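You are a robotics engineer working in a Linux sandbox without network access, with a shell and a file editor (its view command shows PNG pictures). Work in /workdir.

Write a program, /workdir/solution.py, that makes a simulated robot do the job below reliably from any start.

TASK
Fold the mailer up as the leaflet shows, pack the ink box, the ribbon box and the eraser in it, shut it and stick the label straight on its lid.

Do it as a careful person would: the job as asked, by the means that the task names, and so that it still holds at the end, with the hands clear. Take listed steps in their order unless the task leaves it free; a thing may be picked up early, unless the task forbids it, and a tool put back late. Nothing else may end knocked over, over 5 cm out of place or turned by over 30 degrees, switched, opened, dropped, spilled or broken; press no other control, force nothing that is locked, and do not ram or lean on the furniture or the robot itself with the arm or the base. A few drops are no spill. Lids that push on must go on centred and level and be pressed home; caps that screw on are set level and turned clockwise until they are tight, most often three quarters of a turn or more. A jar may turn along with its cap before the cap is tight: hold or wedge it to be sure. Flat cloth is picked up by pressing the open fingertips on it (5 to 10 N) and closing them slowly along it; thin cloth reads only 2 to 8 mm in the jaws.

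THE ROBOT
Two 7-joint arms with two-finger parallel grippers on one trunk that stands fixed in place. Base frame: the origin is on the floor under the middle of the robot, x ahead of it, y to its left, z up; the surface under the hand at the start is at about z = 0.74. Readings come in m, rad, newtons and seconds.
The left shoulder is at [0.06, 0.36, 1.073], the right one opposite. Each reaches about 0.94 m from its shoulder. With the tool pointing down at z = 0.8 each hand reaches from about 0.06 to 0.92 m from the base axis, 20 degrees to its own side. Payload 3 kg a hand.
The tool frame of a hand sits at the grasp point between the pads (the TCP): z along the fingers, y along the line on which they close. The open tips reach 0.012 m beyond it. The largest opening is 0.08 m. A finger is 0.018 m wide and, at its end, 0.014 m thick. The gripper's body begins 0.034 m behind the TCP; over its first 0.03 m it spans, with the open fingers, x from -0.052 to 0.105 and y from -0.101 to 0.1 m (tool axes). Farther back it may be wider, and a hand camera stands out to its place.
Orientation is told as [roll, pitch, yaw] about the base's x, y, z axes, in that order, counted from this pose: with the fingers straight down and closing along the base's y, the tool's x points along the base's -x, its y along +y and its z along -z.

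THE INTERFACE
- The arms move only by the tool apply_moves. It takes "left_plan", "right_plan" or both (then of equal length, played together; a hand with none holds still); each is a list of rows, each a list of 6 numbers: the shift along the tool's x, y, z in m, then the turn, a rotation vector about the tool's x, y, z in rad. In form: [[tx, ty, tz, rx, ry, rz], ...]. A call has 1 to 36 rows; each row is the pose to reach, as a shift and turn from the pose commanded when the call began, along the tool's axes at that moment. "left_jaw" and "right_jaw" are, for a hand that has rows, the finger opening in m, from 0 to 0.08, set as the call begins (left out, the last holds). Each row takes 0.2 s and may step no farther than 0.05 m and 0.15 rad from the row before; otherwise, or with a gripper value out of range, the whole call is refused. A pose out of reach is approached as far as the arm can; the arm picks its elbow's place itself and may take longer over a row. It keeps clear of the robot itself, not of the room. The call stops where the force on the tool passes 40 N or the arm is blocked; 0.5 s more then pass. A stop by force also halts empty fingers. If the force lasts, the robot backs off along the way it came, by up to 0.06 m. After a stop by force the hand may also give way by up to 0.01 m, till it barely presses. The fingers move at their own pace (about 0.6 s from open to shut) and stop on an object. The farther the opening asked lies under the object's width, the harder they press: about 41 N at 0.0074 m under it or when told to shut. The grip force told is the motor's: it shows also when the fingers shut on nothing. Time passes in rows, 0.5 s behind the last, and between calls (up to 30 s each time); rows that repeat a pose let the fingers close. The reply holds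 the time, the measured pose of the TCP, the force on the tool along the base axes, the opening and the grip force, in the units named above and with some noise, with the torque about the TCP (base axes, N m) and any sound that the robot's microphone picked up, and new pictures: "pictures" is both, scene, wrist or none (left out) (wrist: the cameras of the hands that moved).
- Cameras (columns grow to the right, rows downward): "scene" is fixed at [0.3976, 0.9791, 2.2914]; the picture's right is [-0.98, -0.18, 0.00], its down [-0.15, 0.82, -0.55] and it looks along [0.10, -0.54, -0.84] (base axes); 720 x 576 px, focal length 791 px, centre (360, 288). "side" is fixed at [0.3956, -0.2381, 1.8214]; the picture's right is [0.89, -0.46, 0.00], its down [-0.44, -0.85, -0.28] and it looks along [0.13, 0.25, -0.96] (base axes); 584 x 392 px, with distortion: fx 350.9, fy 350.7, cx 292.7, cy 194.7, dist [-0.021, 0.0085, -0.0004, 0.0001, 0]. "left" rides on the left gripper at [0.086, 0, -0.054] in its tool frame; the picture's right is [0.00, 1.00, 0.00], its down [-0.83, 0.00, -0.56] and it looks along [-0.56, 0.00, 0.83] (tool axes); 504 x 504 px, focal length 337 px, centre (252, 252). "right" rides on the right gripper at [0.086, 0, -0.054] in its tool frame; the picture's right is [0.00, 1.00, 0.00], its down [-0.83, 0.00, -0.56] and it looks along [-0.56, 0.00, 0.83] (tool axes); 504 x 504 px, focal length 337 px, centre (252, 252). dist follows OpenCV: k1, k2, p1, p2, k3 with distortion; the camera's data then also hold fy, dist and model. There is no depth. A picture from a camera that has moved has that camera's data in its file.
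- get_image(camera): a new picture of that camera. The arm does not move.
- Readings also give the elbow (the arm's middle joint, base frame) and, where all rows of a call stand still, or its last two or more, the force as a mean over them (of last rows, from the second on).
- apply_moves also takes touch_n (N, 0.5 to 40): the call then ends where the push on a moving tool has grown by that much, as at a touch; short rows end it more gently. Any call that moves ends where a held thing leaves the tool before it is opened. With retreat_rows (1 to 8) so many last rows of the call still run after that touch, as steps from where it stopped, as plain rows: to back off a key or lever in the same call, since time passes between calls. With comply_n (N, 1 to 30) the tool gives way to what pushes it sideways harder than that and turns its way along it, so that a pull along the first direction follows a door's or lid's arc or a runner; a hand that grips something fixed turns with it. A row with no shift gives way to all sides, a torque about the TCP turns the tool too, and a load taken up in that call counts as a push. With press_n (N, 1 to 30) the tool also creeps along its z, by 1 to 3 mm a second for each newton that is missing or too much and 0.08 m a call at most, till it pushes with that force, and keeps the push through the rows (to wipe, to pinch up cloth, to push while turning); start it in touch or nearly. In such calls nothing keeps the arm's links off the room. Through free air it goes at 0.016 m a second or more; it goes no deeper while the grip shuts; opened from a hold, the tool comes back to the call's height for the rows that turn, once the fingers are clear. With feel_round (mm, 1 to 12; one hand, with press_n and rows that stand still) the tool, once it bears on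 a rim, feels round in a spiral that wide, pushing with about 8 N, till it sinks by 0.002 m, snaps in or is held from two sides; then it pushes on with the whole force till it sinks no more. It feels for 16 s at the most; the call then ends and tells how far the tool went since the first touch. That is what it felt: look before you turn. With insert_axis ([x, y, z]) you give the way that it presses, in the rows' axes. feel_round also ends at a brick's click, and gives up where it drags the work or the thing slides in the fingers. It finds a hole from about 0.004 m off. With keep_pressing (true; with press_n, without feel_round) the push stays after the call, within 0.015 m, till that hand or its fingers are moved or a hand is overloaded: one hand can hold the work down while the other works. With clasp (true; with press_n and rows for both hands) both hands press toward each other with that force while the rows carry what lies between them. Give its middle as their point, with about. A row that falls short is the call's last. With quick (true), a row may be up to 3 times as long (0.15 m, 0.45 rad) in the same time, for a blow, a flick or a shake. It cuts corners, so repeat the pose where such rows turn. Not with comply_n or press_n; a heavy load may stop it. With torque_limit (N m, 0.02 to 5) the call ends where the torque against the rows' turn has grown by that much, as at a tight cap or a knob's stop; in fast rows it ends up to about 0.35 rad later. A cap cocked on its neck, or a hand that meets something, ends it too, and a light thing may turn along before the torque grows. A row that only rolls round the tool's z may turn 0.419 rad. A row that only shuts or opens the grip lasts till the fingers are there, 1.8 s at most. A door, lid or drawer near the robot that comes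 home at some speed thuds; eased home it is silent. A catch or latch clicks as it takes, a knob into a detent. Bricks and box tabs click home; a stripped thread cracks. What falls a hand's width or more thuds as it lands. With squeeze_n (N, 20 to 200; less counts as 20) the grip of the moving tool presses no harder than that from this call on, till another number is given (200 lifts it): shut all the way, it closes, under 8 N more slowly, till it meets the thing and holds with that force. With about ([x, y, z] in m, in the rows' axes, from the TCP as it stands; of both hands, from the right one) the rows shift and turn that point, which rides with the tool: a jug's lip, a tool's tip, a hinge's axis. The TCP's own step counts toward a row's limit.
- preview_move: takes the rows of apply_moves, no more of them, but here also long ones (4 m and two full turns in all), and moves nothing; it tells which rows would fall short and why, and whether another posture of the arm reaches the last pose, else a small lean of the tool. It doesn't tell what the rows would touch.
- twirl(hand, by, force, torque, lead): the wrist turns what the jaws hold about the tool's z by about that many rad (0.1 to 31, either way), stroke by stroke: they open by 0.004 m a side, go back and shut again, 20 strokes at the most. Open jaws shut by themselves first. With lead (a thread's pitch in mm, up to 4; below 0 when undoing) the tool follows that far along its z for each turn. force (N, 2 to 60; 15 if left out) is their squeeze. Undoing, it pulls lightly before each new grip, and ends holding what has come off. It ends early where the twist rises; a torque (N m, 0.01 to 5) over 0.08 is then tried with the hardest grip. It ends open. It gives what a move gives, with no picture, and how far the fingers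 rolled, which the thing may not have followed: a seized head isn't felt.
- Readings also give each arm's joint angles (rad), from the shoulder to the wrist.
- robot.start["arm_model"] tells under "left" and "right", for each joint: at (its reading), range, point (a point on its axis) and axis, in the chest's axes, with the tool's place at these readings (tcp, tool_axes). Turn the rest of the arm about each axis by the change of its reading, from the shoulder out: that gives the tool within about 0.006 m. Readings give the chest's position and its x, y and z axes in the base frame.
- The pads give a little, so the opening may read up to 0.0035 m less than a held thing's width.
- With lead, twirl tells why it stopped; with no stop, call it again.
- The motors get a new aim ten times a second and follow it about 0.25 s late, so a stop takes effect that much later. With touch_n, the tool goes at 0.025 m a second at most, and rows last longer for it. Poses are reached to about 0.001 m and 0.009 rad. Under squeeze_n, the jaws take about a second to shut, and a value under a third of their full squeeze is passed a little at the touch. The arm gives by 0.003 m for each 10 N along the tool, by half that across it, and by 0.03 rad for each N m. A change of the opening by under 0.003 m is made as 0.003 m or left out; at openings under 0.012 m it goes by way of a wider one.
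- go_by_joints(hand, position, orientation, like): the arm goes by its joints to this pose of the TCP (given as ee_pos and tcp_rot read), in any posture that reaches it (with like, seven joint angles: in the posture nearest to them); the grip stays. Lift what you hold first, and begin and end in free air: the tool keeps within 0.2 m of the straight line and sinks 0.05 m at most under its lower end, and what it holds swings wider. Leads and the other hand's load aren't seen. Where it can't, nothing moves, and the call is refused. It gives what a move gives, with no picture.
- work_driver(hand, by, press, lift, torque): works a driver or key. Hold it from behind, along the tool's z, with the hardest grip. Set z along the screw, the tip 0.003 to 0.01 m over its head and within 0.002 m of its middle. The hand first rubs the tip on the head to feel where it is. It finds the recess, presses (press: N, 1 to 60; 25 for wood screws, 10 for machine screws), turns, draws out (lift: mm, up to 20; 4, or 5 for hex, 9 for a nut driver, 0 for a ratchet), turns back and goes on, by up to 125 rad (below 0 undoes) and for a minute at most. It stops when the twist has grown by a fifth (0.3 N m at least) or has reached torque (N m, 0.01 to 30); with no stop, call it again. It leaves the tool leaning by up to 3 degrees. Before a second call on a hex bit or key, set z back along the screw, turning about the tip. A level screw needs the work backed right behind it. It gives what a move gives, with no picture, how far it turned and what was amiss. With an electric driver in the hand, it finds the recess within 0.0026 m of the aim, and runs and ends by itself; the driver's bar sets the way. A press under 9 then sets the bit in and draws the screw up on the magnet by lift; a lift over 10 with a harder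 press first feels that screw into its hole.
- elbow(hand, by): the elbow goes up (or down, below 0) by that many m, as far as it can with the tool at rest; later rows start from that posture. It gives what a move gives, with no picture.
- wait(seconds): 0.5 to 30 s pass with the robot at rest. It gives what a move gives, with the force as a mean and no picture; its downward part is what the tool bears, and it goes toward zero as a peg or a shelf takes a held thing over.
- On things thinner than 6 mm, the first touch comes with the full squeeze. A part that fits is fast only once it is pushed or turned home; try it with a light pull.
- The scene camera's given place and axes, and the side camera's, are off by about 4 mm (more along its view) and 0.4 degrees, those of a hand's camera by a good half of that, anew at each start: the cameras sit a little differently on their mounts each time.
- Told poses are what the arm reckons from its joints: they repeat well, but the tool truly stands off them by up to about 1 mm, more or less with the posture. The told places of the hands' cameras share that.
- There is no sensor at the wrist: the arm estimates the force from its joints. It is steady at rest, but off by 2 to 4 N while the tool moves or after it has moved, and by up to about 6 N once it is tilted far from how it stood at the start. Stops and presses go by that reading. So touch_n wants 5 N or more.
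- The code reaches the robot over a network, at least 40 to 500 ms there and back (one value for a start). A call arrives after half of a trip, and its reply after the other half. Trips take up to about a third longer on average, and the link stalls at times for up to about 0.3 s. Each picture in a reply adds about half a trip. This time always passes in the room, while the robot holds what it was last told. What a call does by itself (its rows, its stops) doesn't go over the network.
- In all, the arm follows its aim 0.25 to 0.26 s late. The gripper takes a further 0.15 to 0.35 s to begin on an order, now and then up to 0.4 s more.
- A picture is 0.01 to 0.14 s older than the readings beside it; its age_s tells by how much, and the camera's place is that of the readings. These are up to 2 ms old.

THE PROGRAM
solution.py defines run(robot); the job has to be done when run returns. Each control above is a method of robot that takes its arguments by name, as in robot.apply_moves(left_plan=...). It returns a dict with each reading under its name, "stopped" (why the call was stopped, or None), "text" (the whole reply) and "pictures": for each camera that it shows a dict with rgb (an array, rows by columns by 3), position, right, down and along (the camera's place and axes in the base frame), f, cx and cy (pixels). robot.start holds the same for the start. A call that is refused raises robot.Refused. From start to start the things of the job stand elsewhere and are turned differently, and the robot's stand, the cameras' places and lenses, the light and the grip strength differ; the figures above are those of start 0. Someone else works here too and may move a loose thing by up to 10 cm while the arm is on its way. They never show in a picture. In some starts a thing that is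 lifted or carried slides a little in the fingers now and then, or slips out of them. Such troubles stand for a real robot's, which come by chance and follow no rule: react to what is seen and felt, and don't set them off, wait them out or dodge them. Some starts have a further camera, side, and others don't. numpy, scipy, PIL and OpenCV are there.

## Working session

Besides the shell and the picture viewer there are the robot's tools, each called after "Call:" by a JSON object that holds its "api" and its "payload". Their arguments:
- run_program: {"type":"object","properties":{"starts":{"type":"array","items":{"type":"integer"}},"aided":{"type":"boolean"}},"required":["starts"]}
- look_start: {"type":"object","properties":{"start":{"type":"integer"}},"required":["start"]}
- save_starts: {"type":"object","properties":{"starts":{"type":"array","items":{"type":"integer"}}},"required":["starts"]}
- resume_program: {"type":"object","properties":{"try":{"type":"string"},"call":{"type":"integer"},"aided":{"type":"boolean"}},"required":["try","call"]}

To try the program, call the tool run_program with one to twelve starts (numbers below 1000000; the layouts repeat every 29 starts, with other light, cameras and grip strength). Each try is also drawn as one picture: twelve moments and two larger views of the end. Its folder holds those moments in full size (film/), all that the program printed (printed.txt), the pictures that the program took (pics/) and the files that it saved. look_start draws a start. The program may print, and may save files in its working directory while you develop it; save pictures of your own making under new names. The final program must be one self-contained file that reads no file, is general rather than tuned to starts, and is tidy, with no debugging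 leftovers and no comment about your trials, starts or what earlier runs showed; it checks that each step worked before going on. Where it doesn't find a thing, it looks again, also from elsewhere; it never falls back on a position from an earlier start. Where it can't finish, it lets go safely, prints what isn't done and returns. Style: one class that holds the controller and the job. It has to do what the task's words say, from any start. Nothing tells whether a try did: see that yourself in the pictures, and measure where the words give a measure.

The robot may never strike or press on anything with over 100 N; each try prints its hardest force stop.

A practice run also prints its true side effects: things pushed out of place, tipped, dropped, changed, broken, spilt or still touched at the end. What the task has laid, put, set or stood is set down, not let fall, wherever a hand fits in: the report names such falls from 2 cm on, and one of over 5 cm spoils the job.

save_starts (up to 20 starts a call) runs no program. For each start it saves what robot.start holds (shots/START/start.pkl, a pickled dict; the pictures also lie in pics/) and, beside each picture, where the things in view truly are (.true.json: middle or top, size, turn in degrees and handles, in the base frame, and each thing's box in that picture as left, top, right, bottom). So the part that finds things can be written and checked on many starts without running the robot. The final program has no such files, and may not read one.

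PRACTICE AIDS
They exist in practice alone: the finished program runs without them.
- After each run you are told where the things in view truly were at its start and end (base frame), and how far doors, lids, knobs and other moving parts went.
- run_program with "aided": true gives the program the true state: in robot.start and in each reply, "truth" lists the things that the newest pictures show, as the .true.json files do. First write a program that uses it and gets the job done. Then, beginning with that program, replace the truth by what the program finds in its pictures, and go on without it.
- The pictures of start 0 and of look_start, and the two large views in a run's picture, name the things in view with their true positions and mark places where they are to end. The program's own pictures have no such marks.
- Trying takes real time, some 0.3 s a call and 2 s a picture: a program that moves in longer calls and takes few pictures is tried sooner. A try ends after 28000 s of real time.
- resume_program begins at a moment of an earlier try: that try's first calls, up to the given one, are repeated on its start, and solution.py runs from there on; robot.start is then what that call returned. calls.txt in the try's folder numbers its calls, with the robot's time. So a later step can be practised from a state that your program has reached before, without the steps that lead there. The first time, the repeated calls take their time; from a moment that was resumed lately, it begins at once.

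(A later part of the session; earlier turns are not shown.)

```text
truly, at the start (base frame, m): mailer middle [0.475, -0.048, 0.741], turned -80.0 degrees; ink box middle [0.675, 0.277, 0.749], turned 176.0 degrees; mailer inside top [0.479, -0.047, 0.743], turned -80.0 degrees; ribbon box middle [0.636, 0.174, 0.748], turned -150.0 degrees; eraser middle [0.39, -0.411, 0.748], turned -149.0 degrees; label middle [0.484, -0.345, 0.799], turned -122.0 degrees; mailer left lid wing middle [0.613, 0.082, 0.741], turned to 0.0 degrees (shut 90.0, open 0.0); mailer left back ear middle [0.532, 0.077, 0.741], turned to 0.0 degrees (shut 90.0, open 0.0); mailer left inner wall middle [0.442, 0.134, 0.741], turned to -0.0 degrees (shut 90.0, open 0.0); mailer left wall top middle [0.447, 0.104, 0.741], turned to -0.0 degrees (shut 90.0, open 0.0); mailer left outer wall middle [0.453, 0.072, 0.741], turned to -0.0 degrees (shut 90.0, open 0.0); mailer lid middle [0.631, -0.019, 0.741], turned to -0.0 degrees (shut 90.0, open 0.0); mailer tuck flap middle [0.704, -0.005, 0.741], turned to -0.0 degrees (shut 90.0, open 0.0); mailer back wall middle [0.554, -0.033, 0.741], turned to -0.0 degrees (shut 90.0, open 0.0); label feeder middle [0.515, -0.365, 0.775], turned -122.0 degrees; mailer right inner wall middle [0.509, -0.229, 0.741], turned to -0.0 degrees (shut 90.0, open 0.0)
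truly, at the end (base frame, m): mailer middle [0.498, 0.167, 0.741], turned -87.0 degrees; ink box middle [0.502, 0.21, 0.752], turned -176.0 degrees; mailer inside top [0.502, 0.168, 0.743], turned -87.0 degrees; ribbon box middle [0.5, 0.125, 0.751], turned -177.0 degrees; eraser middle [0.507, 0.165, 0.751], turned -177.0 degrees; label middle [0.499, 0.147, 0.798], turned -87.0 degrees; label feeder middle [0.515, -0.365, 0.775], turned -122.0 degrees; mailer left wall top middle [0.494, 0.257, 0.799], turned to 87.2 degrees (shut 90.0, open 0.0); mailer left outer wall middle [0.494, 0.261, 0.77], turned to 89.5 degrees (shut 90.0, open 0.0); mailer left front ear middle [0.465, 0.256, 0.769], turned to 89.4 degrees (shut 90.0, open 0.0); mailer left inner wall middle [0.494, 0.254, 0.771], turned to 92.0 degrees (shut 90.0, open 0.0); mailer left back ear middle [0.523, 0.259, 0.768], turned to 89.4 degrees (shut 90.0, open 0.0); mailer left lid wing middle [0.496, 0.245, 0.776], turned to 103.2 degrees (shut 90.0, open 0.0)
truly, parts that move: mailer left lid wing turns from 90 (shut) to 0 (open) degrees: 0 at the start, -0.1 to 172 on the way, 103.2 at the end; mailer left back ear turns from 90 (shut) to 0 (open) degrees: 0 at the start, 0 to 146.2 on the way, 89.4 at the end; mailer left inner wall turns from 90 (shut) to 0 (open) degrees: -0 at the start, -0 to 154.5 on the way, 92 at the end; mailer left wall top turns from 90 (shut) to 0 (open) degrees: -0 at the start, -1.6 to 89.7 on the way, 87.2 at the end; mailer left outer wall turns from 90 (shut) to 0 (open) degrees: -0 at the start, -0 to 90.4 on the way, 89.5 at the end; mailer lid turns from 90 (shut) to 0 (open) degrees: -0 at the start, -57.8 to 91.5 on the way, 91.5 at the end; mailer tuck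 flap turns from 90 (shut) to 0 (open) degrees: -0 at the start, -2.3 to 113.6 on the way, 88 at the end; mailer back wall turns from 90 (shut) to 0 (open) degrees: -0 at the start, -0 to 91.2 on the way, 91.2 at the end
done

start 321: the program ran to its end; ended at 1339 s after 544 calls; force stops 0; side effects: none; picture: runs/133_start321/film.png
truly, at the start (base frame, m): mailer middle [0.476, 0.051, 0.741], turned 28.0 degrees; ink box middle [0.423, 0.411, 0.749], turned -11.0 degrees; mailer inside top [0.474, 0.054, 0.743], turned 28.0 degrees; ribbon box middle [0.545, 0.335, 0.748], turned 27.0 degrees; eraser middle [0.308, -0.22, 0.748], turned -180.0 degrees; label middle [0.375, -0.295, 0.799], turned -88.0 degrees; label feeder middle [0.413, -0.294, 0.775], turned -88.0 degrees; mailer right lid wing middle [0.491, 0.239, 0.741], turned to 0.0 degrees (shut 90.0, open 0.0); mailer front wall middle [0.514, -0.019, 0.741], turned to 0.0 degrees (shut 90.0, open 0.0); mailer left front ear middle [0.414, -0.072, 0.741], turned to -0.0 degrees (shut 90.0, open 0.0); mailer tuck flap middle [0.365, 0.256, 0.741], turned to -0.0 degrees (shut 90.0, open 0.0); mailer right back ear middle [0.537, 0.173, 0.741], turned to 0.0 degrees (shut 90.0, open 0.0); mailer lid middle [0.4, 0.19, 0.741], turned to -0.0 degrees (shut 90.0, open 0.0); mailer right front ear middle [0.612, 0.035, 0.741], turned to -0.0 degrees (shut 90.0, open 0.0); mailer left outer wall middle [0.368, -0.007, 0.741], turned to -0.0 degrees (shut 90.0, open 0.0); mailer back wall middle [0.438, 0.121, 0.741], turned to -0.0 degrees (shut 90.0, open 0.0)
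truly, at the end (base frame, m): mailer middle [0.402, 0.096, 0.741], turned -87.0 degrees; ink box middle [0.399, 0.141, 0.752], turned 3.0 degrees; mailer inside top [0.406, 0.096, 0.743], turned -87.0 degrees; ribbon box middle [0.393, 0.058, 0.751], turned 4.0 degrees; eraser middle [0.396, 0.094, 0.751], turned 3.0 degrees; label middle [0.375, -0.295, 0.799], turned -88.0 degrees; mailer left wall top middle [0.397, 0.186, 0.799], turned to 87.6 degrees (shut 90.0, open 0.0); mailer right wall top middle [0.407, 0.006, 0.799], turned to 89.1 degrees (shut 90.0, open 0.0); mailer right lid wing middle [0.406, 0.015, 0.784], turned to 94.0 degrees (shut 90.0, open 0.0); mailer left lid wing middle [0.397, 0.173, 0.785], turned to 103.3 degrees (shut 90.0, open 0.0); mailer left back ear middle [0.426, 0.187, 0.769], turned to 89.4 degrees (shut 90.0, open 0.0); mailer right back ear middle [0.436, 0.008, 0.769], turned to 89.4 degrees (shut 90.0, open 0.0); mailer right outer wall middle [0.407, 0.002, 0.77], turned to 89.5 degrees (shut 90.0, open 0.0); mailer left outer wall middle [0.397, 0.189, 0.77], turned to 89.5 degrees (shut 90.0, open 0.0); mailer left inner wall middle [0.397, 0.182, 0.771], turned to 91.7 degrees (shut 90.0, open 0.0); mailer right inner wall middle [0.407, 0.01, 0.771], turned to 90.2 degrees (shut 90.0, open 0.0)
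truly, parts that move: mailer right lid wing turns from 90 (shut) to 0 (open) degrees: 0 at the start, -0.1 to 172 on the way, 94 at the end; mailer front wall turns from 90 (shut) to 0 (open) degrees: 0 at the start, 0 to 151.1 on the way, 89.9 at the end; mailer left front ear turns from 90 (shut) to 0 (open) degrees: -0 at the start, -35 to 146.5 on the way, 89.4 at the end; mailer tuck flap turns from 90 (shut) to 0 (open) degrees: -0 at the start, -2.4 to 113.2 on the way, 95.1 at the end; mailer right back ear turns from 90 (shut) to 0 (open) degrees: 0 at the start, 0 to 146.5 on the way, 89.4 at the end; mailer lid turns from 90 (shut) to 0 (open) degrees: -0 at the start, -57.8 to 84.7 on the way, 83.5 at the end; mailer right front ear turns from 90 (shut) to 0 (open) degrees: -0 at the start, -35 to 146.7 on the way, 89.4 at the end; mailer left outer wall turns from 90 (shut) to 0 (open) degrees: -0 at the start, -0 to 90.5 on the way, 89.5 at the end
trouble: the right wing was not caught
trouble: something keeps the lid from going home
not done: shut lid, stick label

start 324: the program ran to its end; ended at 1169 s after 549 calls; force stops 0; side effects: none; picture: runs/133_start324/film.png
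truly, at the start (base frame, m): mailer middle [0.343, 0.099, 0.741], turned -89.0 degrees; ink box middle [0.6, 0.305, 0.749], turned 147.0 degrees; mailer inside top [0.347, 0.099, 0.743], turned -89.0 degrees; ribbon box middle [0.447, 0.388, 0.748], turned -24.0 degrees; eraser middle [0.38, -0.286, 0.748], turned -8.0 degrees; label middle [0.559, -0.169, 0.799], turned -73.0 degrees; mailer left lid wing middle [0.501, 0.204, 0.741], turned to 0.0 degrees (shut 90.0, open 0.0); mailer left back ear middle [0.42, 0.213, 0.741], turned to 0.0 degrees (shut 90.0, open 0.0); label feeder middle [0.595, -0.158, 0.775], turned -73.0 degrees; mailer left inner wall middle [0.341, 0.284, 0.741], turned to -0.0 degrees (shut 90.0, open 0.0); mailer left wall top middle [0.341, 0.253, 0.741], turned to -0.0 degrees (shut 90.0, open 0.0); mailer left outer wall middle [0.342, 0.221, 0.741], turned to -0.0 degrees (shut 90.0, open 0.0); mailer lid middle [0.501, 0.101, 0.741], turned to -0.0 degrees (shut 90.0, open 0.0); mailer back wall middle [0.423, 0.1, 0.741], turned to -0.0 degrees (shut 90.0, open 0.0); leaflet middle [0.782, 0.029, 0.873], turned -88.0 degrees; mailer tuck flap middle [0.576, 0.102, 0.741], turned to -0.0 degrees (shut 90.0, open 0.0)
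truly, at the end (base frame, m): mailer middle [0.391, 0.173, 0.741], turned -87.0 degrees; ink box middle [0.393, 0.216, 0.752], turned -177.0 degrees; mailer inside top [0.395, 0.174, 0.743], turned -87.0 degrees; ribbon box middle [0.393, 0.13, 0.751], turned 2.0 degrees; eraser middle [0.399, 0.17, 0.751], turned 3.0 degrees; label middle [0.393, 0.153, 0.798], turned -87.0 degrees; label feeder middle [0.595, -0.158, 0.775], turned -73.0 degrees; mailer left wall top middle [0.386, 0.264, 0.799], turned to 87.7 degrees (shut 90.0, open 0.0); mailer left back ear middle [0.415, 0.265, 0.768], turned to 89.4 degrees (shut 90.0, open 0.0); mailer left outer wall middle [0.386, 0.267, 0.77], turned to 89.5 degrees (shut 90.0, open 0.0); mailer left inner wall middle [0.387, 0.26, 0.771], turned to 91.5 degrees (shut 90.0, open 0.0); mailer left lid wing middle [0.388, 0.251, 0.776], turned to 103.3 degrees (shut 90.0, open 0.0); mailer left front ear middle [0.357, 0.262, 0.769], turned to 89.4 degrees (shut 90.0, open 0.0)
truly, parts that move: mailer left lid wing turns from 90 (shut) to 0 (open) degrees: 0 at the start, 0 to 172 on the way, 103.3 at the end; mailer left back ear turns from 90 (shut) to 0 (open) degrees: 0 at the start, -0.3 to 147.9 on the way, 89.4 at the end; mailer left inner wall turns from 90 (shut) to 0 (open) degrees: -0 at the start, -0 to 154.6 on the way, 91.5 at the end; mailer left wall top turns from 90 (shut) to 0 (open) degrees: -0 at the start, -1.6 to 90.3 on the way, 87.7 at the end; mailer left outer wall turns from 90 (shut) to 0 (open) degrees: -0 at the start, -0.1 to 90.5 on the way, 89.5 at the end; mailer lid turns from 90 (shut) to 0 (open) degrees: -0 at the start, -58.1 to 91.5 on the way, 91.5 at the end; mailer back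 wall turns from 90 (shut) to 0 (open) degrees: -0 at the start, -0 to 91.3 on the way, 91.2 at the end; mailer tuck flap turns from 90 (shut) to 0 (open) degrees: -0 at the start, -2.5 to 113.5 on the way, 88 at the end
done
```

```bash
cd /workdir; L(){ sed 's/ [A-Za-z]*=[-0-9]*//g' runs/$1/log.txt | awk -F'[][]' -v a=$2 -v b=$3 '$2>=a && $2<=b' | sed 's/hand out of reach, approached as far as the arm can/OOR/' | cut -c1-250; }; cut -c1-150 runs/133_start293/marks.txt; grep -n "out of reach" runs/133_start293/log.txt | head -1 | cut -c1-20; n=$(grep "out of reach" runs/133_start293/log.txt | head -1 | sed 's/\].*//; s/\[//'); L 133_start293 $((n-12)) $((n+14))
```

```text
[10] 15s label spot 2.00  M(-2,-0,1 y0 t0) 
[44] 79s label spot 1.99  M(-2,-0,1 y0 t0) 
[65] 122s label spot 1.94  M(-5,-2,1 y0 t0) 
[119] 236s inspect 0.97 front=66 |  M(-0,-0,1 y-0 t0) 
[119] 236s ok  M(-0,-0,1 y-0 t0) 
[133] 268s inspect 0.83 front=66 lid=3 tuck=82 back=-1 |  M(0,-1,1 y-0 t0) 
[147] 300s inspect 0.59 front=66 lid=67 tuck=65 back=-7 |  M(-0,-1,1 y-0 t0) 
[150] 304s inspect 0.71 front=66 lid=172 tuck=65 back=-0 |  M(-0,-0,1 y-0 t0) 
[164] 336s inspect 0.71 front=66 lid=174 tuck=65 back=1 |  M(-0,-1,1 y-0 t0) 
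[180] 371s inspect 0.71 front=66 lid=174 tuck=65 back=1 |  M(-0,-1,1 y-0 t0) 
[180] 371s work()  M(-0,-1,1 y-0 t0) 
125:[124] 249s trave
[112] 219s fold_front.lift L(-21.4,24.1,9.0) F(0,1,-1) o79.7 q0.3,-0.1,1.0 M(-0,2,1 y0 t0)
[113] 221s lift.settle L(-21.2,23.8,106.1) F(1,2,0) o79.7 q0.3,-0.0,1.1 M(-0,2,1 y0 t0)
[114] 226s travel.glide L(-225.9,38.5,247.6) F(-0,0,0) o79.7 q0.2,-0.0,0.9 M(-0,2,1 y0 t0)
[115] 228s travel.glide L(-143.8,39.0,246.3) F(-1,1,1) o79.7 q0.2,-0.0,0.9 M(-0,2,1 y0 t0)
[116] 232s travel.glide R(144.2,39.7,247.4) F(-2,2,0) o80.0 q-0.4,0.2,1.0 M(-0,2,1 y0 t0) 
[117] 234s travel.straighten R(145.0,40.2,246.0) F(-1,4,-1) o80.0 q0.2,-0.1,1.0 M(-0,2,1 y0 t0) 
[118] 235s travel.glide R(143.7,39.8,245.7) F(-1,3,-2) o80.0 q0.2,-0.1,1.0 M(-0,2,1 y0 t0) 
[119] 236s watch.look L(-143.8,39.0,246.3) F(-1,1,1) o79.7 q0.2,-0.0,0.9 R(143.7,39.8,245.8) F(-1,3,-2) o80.0 q0.2,-0.1,1.0 M(-0,2,1 y0 t0) 
[120] 239s travel.glide L(-133.9,240.1,130.1) F(1,1,0) o0.0 q0.0,-0.0,1.0 M(-0,-0,1 y-0 t0) 
[121] 241s travel.glide L(-99.5,240.2,130.2) F(-0,2,0) o0.0 q0.0,-0.0,1.0 M(-0,-0,1 y-0 t0) 
[122] 243s fold_back.raise_back L(-24.9,273.2,60.0) F(0,1,1) o0.0 q0.0,-0.0,1.0 M(-0,-0,1 y-0 t0) 
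[123] 246s travel.glide R(253.1,-16.0,110.7) F(-3,3,-1) o80.0 q0.0,-0.0,0.6 M(-0,-0,1 y-0 t0) 
[124] 249s travel.glide R(36.6,-15.4,110.7) F(-1,3,-1) o80.0 q0.1,-0.1,0.8 M(-0,-0,1 y-0 t0) | right OOR: row 8 (row 8: the arm would meet the other arm; short by 0.014 m and 0.0 rad)
[125] 250s recover.let_go R(36.9,-15.3,110.9) F(-1,3,-1) o80.0 q0.1,-0.1,0.8 M(-0,-0,1 y-0 t0)
[126] 252s let_go.glide R(36.5,-15.5,132.9) F(1,2,-1) o80.0 q0.1,-0.1,0.8 M(-0,-0,1 y-0 t0) | right OOR: row 2 (row 2: the arm would meet the other arm; short by 0.011 m and 0.0 rad)
[127] 254s recover.let_go L(-25.1,273.2,60.4) F(1,1,1) o20.0 q0.0,-0.0,1.0 M(-0,-0,1 y-0 t0)
[128] 255s let_go.glide L(-24.8,273.4,130.3) F(1,2,-0) o20.0 q0.0,-0.0,1.1 M(-0,-0,1 y-0 t0)
[129] 260s travel.glide L(-243.6,42.1,246.2) F(0,3,2) o79.6 q0.2,-0.0,0.9 M(-0,-0,1 y-0 t0)
[130] 262s travel.glide L(-144.6,40.3,246.7) F(-0,1,1) o79.6 q0.3,-0.0,0.9 M(-0,-0,1 y-0 t0)
[131] 266s travel.glide R(144.4,40.1,246.3) F(-1,1,-0) o80.0 q0.2,-0.1,1.0 M(-0,-0,1 y-0 t0) 
[132] 267s travel.glide R(144.6,40.0,246.2) F(-1,2,0) o80.0 q0.2,-0.1,1.0 M(-0,-0,1 y-0 t0) 
[133] 268s watch.look L(-144.6,40.6,246.7) F(0,1,2) o79.6 q0.3,-0.0,0.9 R(144.5,40.0,246.2) F(-1,2,0) o80.0 q0.2,-0.1,1.0 M(-0,-0,1 y-0 t0) 
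[134] 272s travel.glide L(-134.4,240.9,129.9) F(-1,1,-0) o0.0 q0.1,-0.1,0.9 M(0,-1,1 y-0 t0) 
[135] 273s travel.glide L(-100.7,240.8,130.4) F(-1,1,1) o0.0 q0.1,-0.1,1.0 M(0,-1,1 y-0 t0) 
[136] 275s fold_back.raise_back L(-25.1,273.6,59.8) F(0,1,1) o0.0 q0.1,-0.1,1.0 M(0,-1,1 y-0 t0) 
[137] 278s travel.glide R(253.4,-15.3,109.2) F(-1,4,0) o80.0 q0.0,-0.0,0.5 M(0,-1,1 y-0 t0) 
[138] 281s travel.glide R(29.3,-14.8,110.6) F(-0,3,-0) o80.0 q0.1,-0.1,0.8 M(0,-1,1 y-0 t0) | right OOR: row 8 (row 8: the arm would meet the other arm; short by 0.007 m and 0.0 rad)
```

```bash
cd /workdir; cat > dev/L.sh <<'E'
#!/bin/bash
sed 's/ [A-Za-z]*=[-0-9]*//g' /workdir/runs/$1/log.txt | awk -F'[][]' -v a=$2 -v b=$3 '$2>=a && $2<=b' | sed 's/hand out of reach, approached as far as the arm can/OOR/' | cut -c1-${4:-250}
E
chmod +x dev/L.sh; n=$(grep "out of reach" runs/133_start312/log.txt | head -1 | sed 's/\].*//; s/\[//'); grep -E "out of reach|STOP" runs/133_start312/log.txt | cut -c1-40; dev/L.sh 133_start312 535 557; cat src/f_label.py
```

```text
[288] 648s latch.palm R(72.7,-18.5,18.2)
[343] 774s latch.palm L(-88.3,-19.7,17.4
[534] 1177s peel_label.settle R(450.6,-1
[538] 1186s travel.glide R(455.1,-47.5,2
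[550] 1213s attempt.peel_label R(450.5,-
[554] 1223s persist.label_held R(230.4,-
[555] 1224s persist.label_held R(223.7,-
[535] 1179s recover.let_go R(450.5,-121.0,102.6) F(-1,-0,0) o43.7 q-1.5,-2.5,0.1 M(-1,-1,1 y-0 t0) LAB(-1,-1,0 y-1 t0)
[536] 1182s let_go.glide R(457.1,-22.5,172.7) F(-3,0,0) o43.7 q-1.0,-2.4,-0.2 M(-1,-1,1 y-0 t0) LAB(-1,-1,0 y-1 t0)
[537] 1184s travel.glide L(-377.5,50.0,300.3) F(2,0,1) o80.0 q-0.0,-0.0,1.0 M(-1,-1,1 y-0 t0) LAB(-1,-1,0 y-1 t0)
[538] 1186s travel.glide R(455.1,-47.5,201.9) F(-2,0,0) o79.7 q1.5,-2.9,-0.6 M(-1,-1,1 y-0 t0) LAB(-1,-1,0 y-1 t0) | right OOR: row 6 (row 6: joint 5, 6 at its end (1 is at the shoulder); short by 0.002 m and 0.052 rad)
[539] 1192s travel.straighten R(458.6,51.5,340.3) F(-1,0,-0) o79.7 q0.3,-0.0,1.5 M(-1,-1,1 y-0 t0) LAB(-1,-1,0 y-1 t0)
[540] 1194s travel.glide R(450.4,-94.2,210.9) F(-2,-1,-0) o79.7 q0.3,0.0,1.1 M(-1,-1,1 y-0 t0) LAB(-1,-1,0 y-1 t0)
[541] 1196s travel.glide R(450.1,-94.1,210.5) F(-2,-2,-1) o79.7 q0.3,0.0,1.1 M(-1,-1,1 y-0 t0) LAB(-1,-1,0 y-1 t0)
[542] 1196s find_label.look R(450.1,-94.1,210.5) F(-2,-2,-1) o79.7 q0.3,0.0,1.1 M(-1,-1,1 y-0 t0) LAB(-1,-1,0 y-1 t0)
[543] 1200s travel.glide R(349.2,88.3,230.4) F(-1,-1,1) o23.6 q0.3,0.0,0.8 M(-1,-1,1 y-0 t0) LAB(-1,-1,0 y-0 t0)
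[544] 1201s travel.glide R(349.3,88.3,230.1) F(-1,-0,1) o23.6 q0.3,0.0,0.8 M(-1,-1,1 y-0 t0) LAB(-1,-1,0 y-0 t0)
[545] 0s choose_grip.<genexpr>
[546] 0s choose_grip.<genexpr>
[547] 1206s attempt.peel_label R(449.8,-111.1,126.5) F(-3,-1,1) o23.6 q0.3,-2.0,0.3 M(-1,-1,1 y-0 t0) LAB(-1,-1,0 y-0 t0)
[548] 1208s peel_label.settle R(449.4,-128.8,86.4) F(-1,-1,0) o23.6 q0.3,-2.3,0.4 M(-1,-1,1 y-0 t0) LAB(-1,-1,0 y-0 t0)
[549] 1211s attempt.peel_label R(450.0,-113.6,70.3) F(-1,-2,1) o23.6 q0.3,-2.3,0.5 M(-1,-1,1 y-0 t0) LAB(0,2,6 y-0 t9)
[550] 1213s attempt.peel_label R(450.5,-110.8,75.8) F(-1,-3,4) o0.3 q0.3,-2.3,0.5 M(-1,-1,1 y-0 t0) LAB(1,6,14 y-0 t9) STOP stopped in row 1 (right hand): the force on the tool passed its limit at 40 N (the readings are from after the
[551] 1214s attempt.peel_label R(450.1,-114.1,71.3) F(-0,1,5) o0.3 q0.3,-2.3,0.5 M(-1,-1,1 y-0 t0) LAB(1,3,12 y-0 t0)
[552] 1218s attempt.peel_label R(449.8,-125.5,151.8) F(-0,-1,-0) o0.3 q0.7,-2.0,-0.0 M(-1,-1,1 y-0 t0) LAB(0,-24,68 y-0 t64)
[553] 1221s attempt.peel_label R(450.0,-106.5,201.6) F(-2,-2,-0) o0.3 q0.9,-2.3,-0.3 M(-1,-1,1 y-0 t0) LAB(451,-96,177 y-1 t65)
[554] 1223s persist.label_held R(230.4,-62.8,186.5) F(-0,-0,2) o0.3 q1.6,-2.8,-0.6 M(-1,-1,1 y-0 t0) LAB(231,-49,163 y-0 t61) | right OOR: row 8 (row 8: joint 6, 7 at its end (1 is at the shoulder); short by 0.011 m and 0.0 rad)
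[555] 1224s persist.label_held R(223.7,-60.7,185.7) F(-1,-1,2) o0.3 q1.6,-2.8,-0.6 M(-1,-1,1 y-0 t0) LAB(224,-48,162 y1 t61) | right OOR: row 1 (row 1: joint 6, 7 at its end (1 is at the shoulder); short by 0.019 m and 0.0 rad)
    # ---------------------------------------------------------------- the label
    # Its frame has the origin in its middle and y along its length, toward the feeder's roll.

    def label_contrast(self, views, place, depth):
        """How much brighter and less brown the label's rim is than its surroundings, were it in this place."""
        rim = [((normal + along * normal[[1, 0, 2]]) * (30, 40, 0), normal)
               for normal in np.r_[np.eye(3)[:2], -np.eye(3)[:2]] for along in np.linspace(-0.9, 0.9, 16)]
        lines = apply(place, [point + np.outer((-1, -0.5, 0.5, 1), depth * normal) for point, normal in rim])
        steps = []
        for view in views:
            pixels = self.project(view, lines)
            white = self.sample(view['light'], pixels) / view['level'] - self.sample(view['card'], pixels)
            steps.append(white @ (0.5, 0.5, -0.5, -0.5) * self.sample(view['clear'], pixels).all(1))
        return np.mean(steps)

    def fit_label(self, views, place, least=0.48):
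        """The label's frame near `place` and in its plane, or None if there is no label."""
        fits = []
        for depth in (12, 6, 3, 1.5):
            fits = [climb(lambda guess: self.label_contrast(views, guess, depth), start, (depth / 3, depth / 8))
                    for start in (*fits, place)]
        best = max(fits, key=lambda fit: self.label_contrast(views, fit, 1.5))
        self.mark('label contrast %.2f' % self.label_contrast(views, best, 3))
        return best if self.label_contrast(views, best, 3) > least else None

    def spot_label(self, views):
        """Where something looks most like the white label between the dark cheeks of a feeder that faces the robot."""
        pixels = [self.project(view, GRID + (0, 0, FEEDER)) for view in views]
        seen = sum(self.sample(view['clear'], at) for view, at in zip(views, pixels))
        shade = sum(self.sample(np.clip(2 * np.log(view['light'] / view['level']), -1, 1) * view['clear'], at)
                    for view, at in zip(views, pixels))
        shade = (shade / np.maximum(seen, 1)).astype(np.float32)
        best, found, middle = -np.inf, None, 22
        for yaw in range(-160, -19, 7):
            template = np.zeros((2 * middle + 1,) * 2)
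            for weight, across, along in FEEDER_SHADES:
                part = np.zeros_like(template)
                self.paint(part, self.cells(apply(flat(*GRID[middle, middle, :2], yaw), corners(across, along, [0]))))
                template += weight * part / part.sum()
            score = cv2.filter2D(shade, -1, template, borderType=cv2.BORDER_CONSTANT)
            if score.max() > best:
                best, found = score.max(), raised(flat(*GRID.reshape(-1, 3)[score.argmax(), :2], yaw), FEEDER)
        self.mark('label spot %.2f' % best)
        return found

    def find_label(self):
        """Finds the label on its feeder from close by; looks over the table again if it isn't there."""
        for shift in (None, 0, -90, 90):
            if shift is not None:
                self.label = self.spot_label(self.overview(shift))
            self.withdraw('left')
            self.travel('right', self.viewpoint(self.label[:3, 3], hand(180, -20), 250), height=200, jaw=80)
            found = self.fit_label(self.look(['right']), self.label)
            if found is not None:
                self.label = found
                return
        raise RuntimeError('the label was not found')

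    def peel_path(self, azimuth, lean, slant):
        """Poses down to the label's free end, under it, up to where the jaws shut on it, and away with it."""
        turn, rise = rot('x', slant) @ hand(azimuth, lean), 4 * abs(sin(lean)) - FEEDER
        path = [self.label @ pose([0, y, z + rise], turn) for y, z in
                ((-20, 125), (-38, 85), (-38, 60), (-27, 60), (-24, 64), (-23, 69), (-27, 76), (-34, 95), (-34, 150),
                 (-15, 200))]
        return [pose(AIR, path[0][:3, :3]), *path]

    def holding(self, y, z, extra=0):
        """The right hand's pose that has the pinched end of the label at this place over the lid."""
        slant = 40 - 10 * abs(self.grip[0, 2]) + extra
        return pose([20, y, z], rot('x', slant - 90), (0, self.grip[1, 3], 0)) @ self.grip

    def choose_grip(self):
        """The first way to hold the label in which the arm can both peel it and lay it, if possible with reserve.
        Ways that keep the wrist off the shoulder come first; one that has been tried goes to the back."""
        if self.grip is None:
            self.label_grips.sort(key=lambda way: any(self.wrist_room('right', step) < 0
                                                      for step in self.peel_path(*way, 28)))
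        for extra in (4, 0):
            for azimuth, lean in self.label_grips:
                self.travel('right', pose(AIR, hand(azimuth - 90)), height=230, jaw=24)
                self.grip = pose([0, -29 - 3 * abs(sin(lean)), 0], rot('x', 90) @ hand(azimuth, lean))
                paths = [self.peel_path(azimuth, lean, 28 + extra),
                         [self.base @ self.holding(y, z, extra)
                          for y, z in ((-20, 175), (-28, 70), (-70, 110), (-70, 200))]]
                if not any('short by' in self.robot.preview_move(right_plan=self.rows('right', path))['text']
                           for path in paths):
                    self.label_grips.sort(key=lambda other: other == (azimuth, lean))
                    self.mark('grip %d %d %d' % (azimuth, lean, extra))
                    return azimuth, lean
        raise RuntimeError('the label is out of reach')

    def peel_label(self):
        """Slips the slanted jaws over the label's free end, pinches it and peels it off upward."""
        self.find_label()
        path = self.peel_path(*self.choose_grip(), 28)
        self.move({'right': path[:2]}, turn=5)
        self.settle({'right': path[2]})
        self.move({'right': path[3:7]}, step=5, rest=2)
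        self.move({'right': [path[6]]}, jaw=0, rest=5)
        self.mark('pinched')
        try:
            self.move({'right': path[7:10]}, step=6, rest=0)
            self.move({'right': path[10:]}, step=15)
        except RuntimeError as trouble:
            print('holding on after:', trouble)
            self.glide('right', [at_least(self.aim['right'], 200)], step=20)
        self.mark('peeled')

    def label_held(self):
        """Brings the right hand over the lid, where the left camera sees whether and how it holds the label."""
        if self.jaw.get('right') != 0:
            return False
        self.lead('right')
        self.straighten('right', pose(AIR, hand(self.label_grips[-1][0] - 90)))
        self.go('right', self.holding(-20, 175), turn=5)
        self.settle({'right': self.placed(self.holding(-10, 155))})
        self.approach('left', self.viewpoint((20, 10, 130), hand(90, 10), 250), height=245, jaw=80)
        view, place = self.look(['left'])[0], self.aim['right'] @ np.linalg.inv(self.grip)
        far_end = self.project(view, apply(place, corners(range(-20, 21, 4), range(16, 29, 3), [0])))
        hides_lid = self.sample(view['card'], far_end[None]).mean() < 0.7
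        held = self.fit_label([view], place, least=0.2) if hides_lid else None
        if held is not None:
            self.grip = np.linalg.inv(held) @ self.aim['right']
            self.mark('held %s %.1f' % (self.grip[:2, 3].round(1), heading(self.grip)))
        return held is not None

    def lay_label(self):
        """Sets the label's far edge on the lid, lays the rest down and lets go while the left hand holds it on."""
        def tips(angle, slack):
            return self.holding(*polar(40 - self.grip[1, 3] - slack, 180 - angle) + (40, 59.5))

        low = 11 + 3 * abs(self.grip[0, 2])
        self.go('left', pose([20, 75, 130], hand(90, 35)), jaw=20)
        self.go('right', raised(tips(52, 0), 8), tips(52, 0), tips(44, 0.3), tips(36, 0.7), tips(26, 1.2),
                tips(17, 1.8), tips(low, 2.3), step=4, rest=2)
        self.mark('laid')
        self.go('left', pose([20, 50, 85], hand(90, 35)), pose([20, 27, 70], hand(90, 35)), step=15, rest=2)
        self.hold_down('left', 9)
        self.nudge('right', (0, 0, 2), jaw=6, rest=4)
        self.go('right', *[pose([0, *shift]) @ self.local(self.aim['right'])
                           for shift in ((-6, 5), (-14, 9), (-24, 13), (-42, 35))], step=6)
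        self.mark('released')
        self.lift('left', 60)

    def rub_label(self):
        """Dabs the label on from the lid's hinge toward its front, which also presses the lid home."""
        self.lead('left')

        def finger(y, z):
            return pose([-20, y, z], hand(-90))

        self.withdraw('right')
        self.approach('left', finger(12, 68), jaw=0)
        self.hold_down('left', 10)
        depth = self.local(self.aim['left'])[2, 3]
        self.go('left', finger(12, 70), step=4)
        for y in range(28, -34, -12):
            pressed = finger(y, depth + (y - 12) / 18)
            self.go('left', finger(y, 70), *[raised(pressed, rise) for rise in (11, 8, 7, 6, 5, 4, 3, 1.5, 0)], rest=2)
            self.go('left', finger(y, 60), finger(y, 64), finger(y, 70))

    def labelled(self):
        """Whether the lid is shut and the label lies straight on it."""
        if self.inspect({'lid': 90}) > 10:
            return False
        self.withdraw('right')
        self.travel('left', self.base @ self.viewpoint((20, 0, 60), hand(180, -20), 250), jaw=80)
        found = self.fit_label(self.look(['left']), self.base @ pose([20, 0, 59.5]))
        if found is None:
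            return False
        found = np.linalg.inv(self.base) @ found
        self.mark('label at %s %.1f' % (found[:2, 3].round(1), heading(found)))
        return abs(heading(found)) < 5 and (abs(found[:2, 3]) < (50, 10)).all()
```

```bash
cd /workdir; dev/L.sh 133_start312 522 534; grep grip runs/133_start312/marks.txt | cut -c1-60; grep -n "label_grips" src/c_vision.py src/a_head.py; sed -n '/^class MailerJob/,$p' src/a_head.py; for r in 128_* 129_* 133_*; do :; done; for d in runs/12[1-9]_* runs/133_*; do s=${d#*start}; g=$(grep -h "s grip" $d/marks.txt 2>/dev/null | awk '{printf "(%s,%s,%s) ",$4,$5,$6}'); [ -n "$g" ] && echo "$((s%29)) ${d#runs/} $g"; done | sort -n | column -c 200
```

```text
[522] 1151s label_held.look L(19.9,87.6,259.8) F(1,1,0) o80.0 q0.1,0.1,1.2 M(-1,-1,1 y-0 t0) LAB(-0,9,0 y0 t0)
[523] 1156s travel.glide L(-331.4,70.4,285.4) F(2,0,1) o80.0 q-0.1,-0.0,0.9 M(-1,-1,1 y-0 t0) LAB(-0,9,0 y0 t0)
[524] 1158s travel.glide L(-377.8,50.0,300.4) F(1,1,-0) o80.0 q-0.0,-0.0,1.0 M(-1,-1,1 y-0 t0) LAB(-0,9,0 y0 t0)
[525] 1160s travel.glide L(-377.5,49.9,300.4) F(1,1,0) o80.0 q-0.0,-0.0,1.0 M(-1,-1,1 y-0 t0) LAB(-0,9,0 y0 t0)
[526] 1163s travel.glide R(450.0,-102.7,209.0) F(-2,-0,0) o79.7 q-0.0,-0.1,1.1 M(-1,-1,1 y-0 t0) LAB(-0,9,0 y0 t0)
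[527] 1164s travel.glide R(449.5,-102.4,209.1) F(-2,-1,0) o79.7 q-0.0,-0.1,1.1 M(-1,-1,1 y-0 t0) LAB(-0,9,0 y0 t0)
[528] 1165s find_label.look R(449.5,-102.4,209.1) F(-2,-1,0) o79.7 q-0.0,-0.1,1.1 M(-1,-1,1 y-0 t0) LAB(-0,9,0 y0 t0)
[529] 1169s travel.glide R(348.8,87.8,230.6) F(-0,-0,0) o23.6 q0.0,-0.0,0.8 M(-1,-1,1 y-0 t0) LAB(-1,-1,0 y-1 t0)
[530] 1170s travel.glide R(348.9,87.8,230.5) F(-0,-1,1) o23.6 q0.0,0.0,0.8 M(-1,-1,1 y-0 t0) LAB(-1,-1,0 y-1 t0)
[531] 0s choose_grip.<genexpr>
[532] 0s choose_grip.<genexpr>
[533] 1176s attempt.peel_label R(450.0,-111.1,125.4) F(-1,-1,2) o23.6 q-1.3,-2.4,0.1 M(-1,-1,1 y-0 t0) LAB(-1,-1,0 y-1 t0)
[534] 1177s peel_label.settle R(450.6,-121.0,102.8) F(-1,-0,1) o23.6 q-1.5,-2.5,0.1 M(-1,-1,1 y-0 t0) LAB(-1,-1,0 y-1 t0) | right OOR: row 2 (row 2: the arm would meet the robot's body; short by 0.005 m and 0.0 rad)
[508] 1112s grip 180 -50 4  M(-1,-1,1 y-0 t0) LAB(-0,-1,0 y0
[532] 1170s grip 0 0 4  M(-1,-1,1 y-0 t0) LAB(-1,-1,0 y-1 t0
[546] 1201s grip 0 -25 4  M(-1,-1,1 y-0 t0) LAB(-1,-1,0 y-0 
src/a_head.py:165:        self.label_grips = [(0, 0), (0, -25), (180, 0), (180, -35), (180, -50), (0, -45)]
class MailerJob:
    """The controller of both arms and the job that they do."""

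    def __init__(self, robot):
        self.robot = robot
        self.reading = robot.start
        self.aim = {name: self.measured(name) for name in HANDS}
        self.jaw = {}
        self.mount = {name: np.eye(4) for name in HANDS}
        self.grey = {}
        self.brown = {name: np.array([0.23, -0.015]) for name in HANDS}
        self.base = None
        self.main, self.other = 'right', 'left'
        self.items = {}
        self.label = self.grip = self.edge = self.room = self.footing = None
        self.label_grips = [(0, 0), (0, -25), (180, 0), (180, -35), (180, -50), (0, -45)]
        self.angle = dict.fromkeys(HINGES, 0.0)
        self.creased = set()
        self.ajar = False
bash: column: command not found
```

```bash
cd /workdir; dev/L.sh 133_start312 503 521; for d in runs/12[1-9]_* runs/133_* runs/11[5-8]_*; do s=${d#*start}; g=$(grep -h "s grip" $d/marks.txt 2>/dev/null | awk '{printf "(%s,%s,%s)",$4,$5,$6}'); [ -n "$g" ] && echo "$((s%29)) $g"; done | sort -n | uniq -c | awk '{printf "%s:%s x%s; ",$2,$3,$1}'; echo; grep -E "pinched|peeled|held|contrast" runs/133_start312/marks.txt | cut -c1-100
```

```text
[503] 1105s find_label.look R(442.9,-105.3,210.9) F(-2,-0,-0) o80.0 q0.3,0.0,1.1 M(-1,-1,1 y-0 t0) LAB(6,2,0 y2 t0)
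[504] 1109s travel.glide R(348.9,88.7,230.1) F(-1,-1,2) o23.9 q0.6,0.0,0.8 M(-1,-1,1 y-0 t0) LAB(-0,-1,0 y0 t0)
[505] 1111s travel.straighten R(349.3,88.4,229.6) F(-0,-1,1) o23.9 q0.6,0.0,0.8 M(-1,-1,1 y-0 t0) LAB(-0,-1,0 y0 t0)
[506] 1112s travel.glide R(348.5,87.5,230.4) F(-1,-1,1) o23.9 q0.6,0.0,0.8 M(-1,-1,1 y-0 t0) LAB(-0,-1,0 y0 t0)
[507] 0s choose_grip.<genexpr>
[508] 0s choose_grip.<genexpr>
[509] 1118s attempt.peel_label R(449.5,-121.3,128.9) F(-1,1,3) o23.9 q0.1,1.1,1.1 M(-1,-1,1 y-0 t0) LAB(-0,-1,0 y0 t0)
[510] 1119s peel_label.settle R(448.9,-139.2,88.6) F(-1,0,1) o23.9 q0.0,1.1,1.0 M(-1,-1,1 y-0 t0) LAB(-0,-1,0 y0 t0)
[511] 1123s attempt.peel_label R(449.1,-122.9,71.9) F(-2,-1,1) o23.9 q0.1,1.2,1.0 M(-1,-1,1 y-0 t0) LAB(-0,9,0 y0 t0)
[512] 1125s attempt.peel_label R(448.4,-123.8,72.0) F(-1,-0,2) o0.0 q0.1,1.2,1.0 M(-1,-1,1 y-0 t0) LAB(-0,9,0 y0 t0)
[513] 1129s attempt.peel_label R(448.9,-134.2,153.3) F(-1,0,3) o0.0 q0.0,1.0,1.2 M(-1,-1,1 y-0 t0) LAB(-0,9,0 y0 t0)
[514] 1131s attempt.peel_label R(448.9,-115.4,203.3) F(-1,0,1) o0.0 q0.1,1.0,1.3 M(-1,-1,1 y-0 t0) LAB(-0,9,0 y0 t0)
[515] 1134s label_held.straighten R(348.6,87.8,230.6) F(0,-2,1) o0.0 q0.2,0.0,0.8 M(-1,-1,1 y-0 t0) LAB(-0,9,0 y0 t0)
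[516] 1137s persist.label_held R(20.2,-19.1,174.2) F(-1,0,2) o0.0 q0.4,2.3,0.5 M(-1,-1,1 y-0 t0) LAB(-0,9,0 y0 t0)
[517] 1139s label_held.settle R(20.6,-9.4,154.2) F(-1,0,1) o0.0 q0.3,2.3,0.5 M(-1,-1,1 y-0 t0) LAB(-0,9,0 y0 t0)
[518] 1144s travel.glide L(-262.8,98.9,264.3) F(1,1,-0) o80.0 q-0.2,0.0,1.1 M(-1,-1,1 y-0 t0) LAB(-0,9,0 y0 t0)
[519] 1145s travel.glide L(-253.0,103.8,261.1) F(1,1,0) o80.0 q-0.2,0.0,1.1 M(-1,-1,1 y-0 t0) LAB(-0,9,0 y0 t0)
[520] 1147s travel.straighten L(-253.1,104.0,260.3) F(1,1,0) o80.0 q-0.2,0.0,1.1 M(-1,-1,1 y-0 t0) LAB(-0,9,0 y0 t0)
[521] 1150s travel.glide L(20.0,87.6,259.7) F(2,1,0) o80.0 q0.1,0.1,1.2 M(-1,-1,1 y-0 t0) LAB(-0,9,0 y0 t0)
0:(0,0,4) x4; 1:(0,0,4) x2; 2:(0,0,4) x3; 3:(0,0,4) x1; 4:(180,-35,4) x1; 4:(180,-50,4) x4; 4:(180,0,4) x1; 5:(0,0,4) x7; 5:(0,0,4)(180,-35,4) x1; 6:(0,0,4) x2; 7:(0,-25,4) x1; 7:(0,0,4) x1; 8:(0,0,4) x1; 10:(0,0,4) x1; 11:(0,0,4) x1; 12:(0,0,4) x1; 13:(0,0,4) x1; 14:(0,0,4) x2; 15:(0,0,4) x1; 16:(0,0,4) x1; 17:(0,0,4) x1; 18:(0,0,4) x1; 19:(0,0,4) x2; 20:(0,0,4) x1; 21:(0,0,4) x1; 22:(180,-50,4) x5; 22:(180,-50,4)(0,0,4)(0,-25,4) x1; 23:(0,0,4) x1; 23:(0,0,4)(0,-25,4) x1; 24:(0,0,4) x4; 25:(0,0,4) x1; 26:(0,0,4) x6; 27:(0,0,4) x1; 28:(0,0,4) x1; 
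[503] 1105s label contrast 1.07  M(-1,-1,1 y-0 t0) LAB(6,2,0 y2 t0) Lbe=89 Lfe=89 Li=92 Lo=90 Lr=87 
[512] 1125s pinched  M(-1,-1,1 y-0 t0) LAB(-0,9,0 y0 t0) Lbe=89 Lo=90 Lr=87 Rbe=89 Rfe=89 Ri=93 Ro=9
[514] 1131s peeled  M(-1,-1,1 y-0 t0) LAB(-0,9,0 y0 t0) Lbe=89 Lfe=89 Li=92 Lo=90 Lr=87 Lw=103 Rfe=8
[528] 1165s label contrast 1.01  M(-1,-1,1 y-0 t0) LAB(-0,9,0 y0 t0) Lbe=89 Lfe=89 Li=92 Lo=90 Lr=87
[542] 1196s label contrast 1.01  M(-1,-1,1 y-0 t0) LAB(-1,-1,0 y-1 t0) Lbe=89 Lfe=89 Li=92 Lo=90 Lr=
[551] 1214s pinched  M(-1,-1,1 y-0 t0) LAB(1,3,12 y-0 t0) Lbe=89 Lo=90 Lr=87 Rbe=89 Rfe=89 Ri=93 Ro=
[553] 1221s peeled  M(-1,-1,1 y-0 t0) LAB(451,-96,177 y-1 t65) Lbe=89 Lfe=89 Li=92 Lo=90 Lr=87 Lw=10
```

```bash
cd /workdir; ls runs/133_start312/pics | tail -8; cat dev/mont.py | head -20
```

```text
561_right.json
561_right.png
581_left.json
581_left.png
587_right.json
587_right.png
602_right.json
602_right.png
import sys,glob,os
from PIL import Image,ImageDraw
# usage: mont.py pattern cols width [run]
runs=sorted(glob.glob('/workdir/runs/*'),key=lambda p:int(os.path.basename(p).split('_')[0]))
d=runs[-1] if len(sys.argv)<5 else [r for r in runs if os.path.basename(r).startswith(sys.argv[4])][0]
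fs=[]
for p in sys.argv[1].split(','): fs+=sorted(glob.glob(d+'/'+p+'.png'))
fs=[f for f in fs if '/000_' not in f]
n=int(sys.argv[2]); w=int(sys.argv[3]); ims=[Image.open(f).convert('RGB') for f in fs]
h=max(int(w*i.height/i.width) for i in ims)
W=Image.new('RGB',(w*n,h*((len(ims)+n-1)//n)))
for k,(f,i) in enumerate(zip(fs,ims)):
    i=i.resize((w,int(w*i.height/i.width)),Image.LANCZOS); ImageDraw.Draw(i).text((3,3),os.path.basename(f),fill=(255,255,0)); W.paste(i,(w*(k%n),h*(k//n)))
W.save('/workdir/tmp/a.png'); print(d,len(fs))
```

```bash
cd /workdir; python3 - <<'E'
from PIL import Image
W=Image.new('RGB',(1200,400))
for k,n in enumerate((561,587,602)):
    i=Image.open(f'runs/133_start312/pics/{n}_right.png').convert('RGB').crop((152,152,352,352)).resize((400,400),Image.LANCZOS); W.paste(i,(400*k,0))
W.save('tmp/a.png')
E
```

```text
(no output)
```

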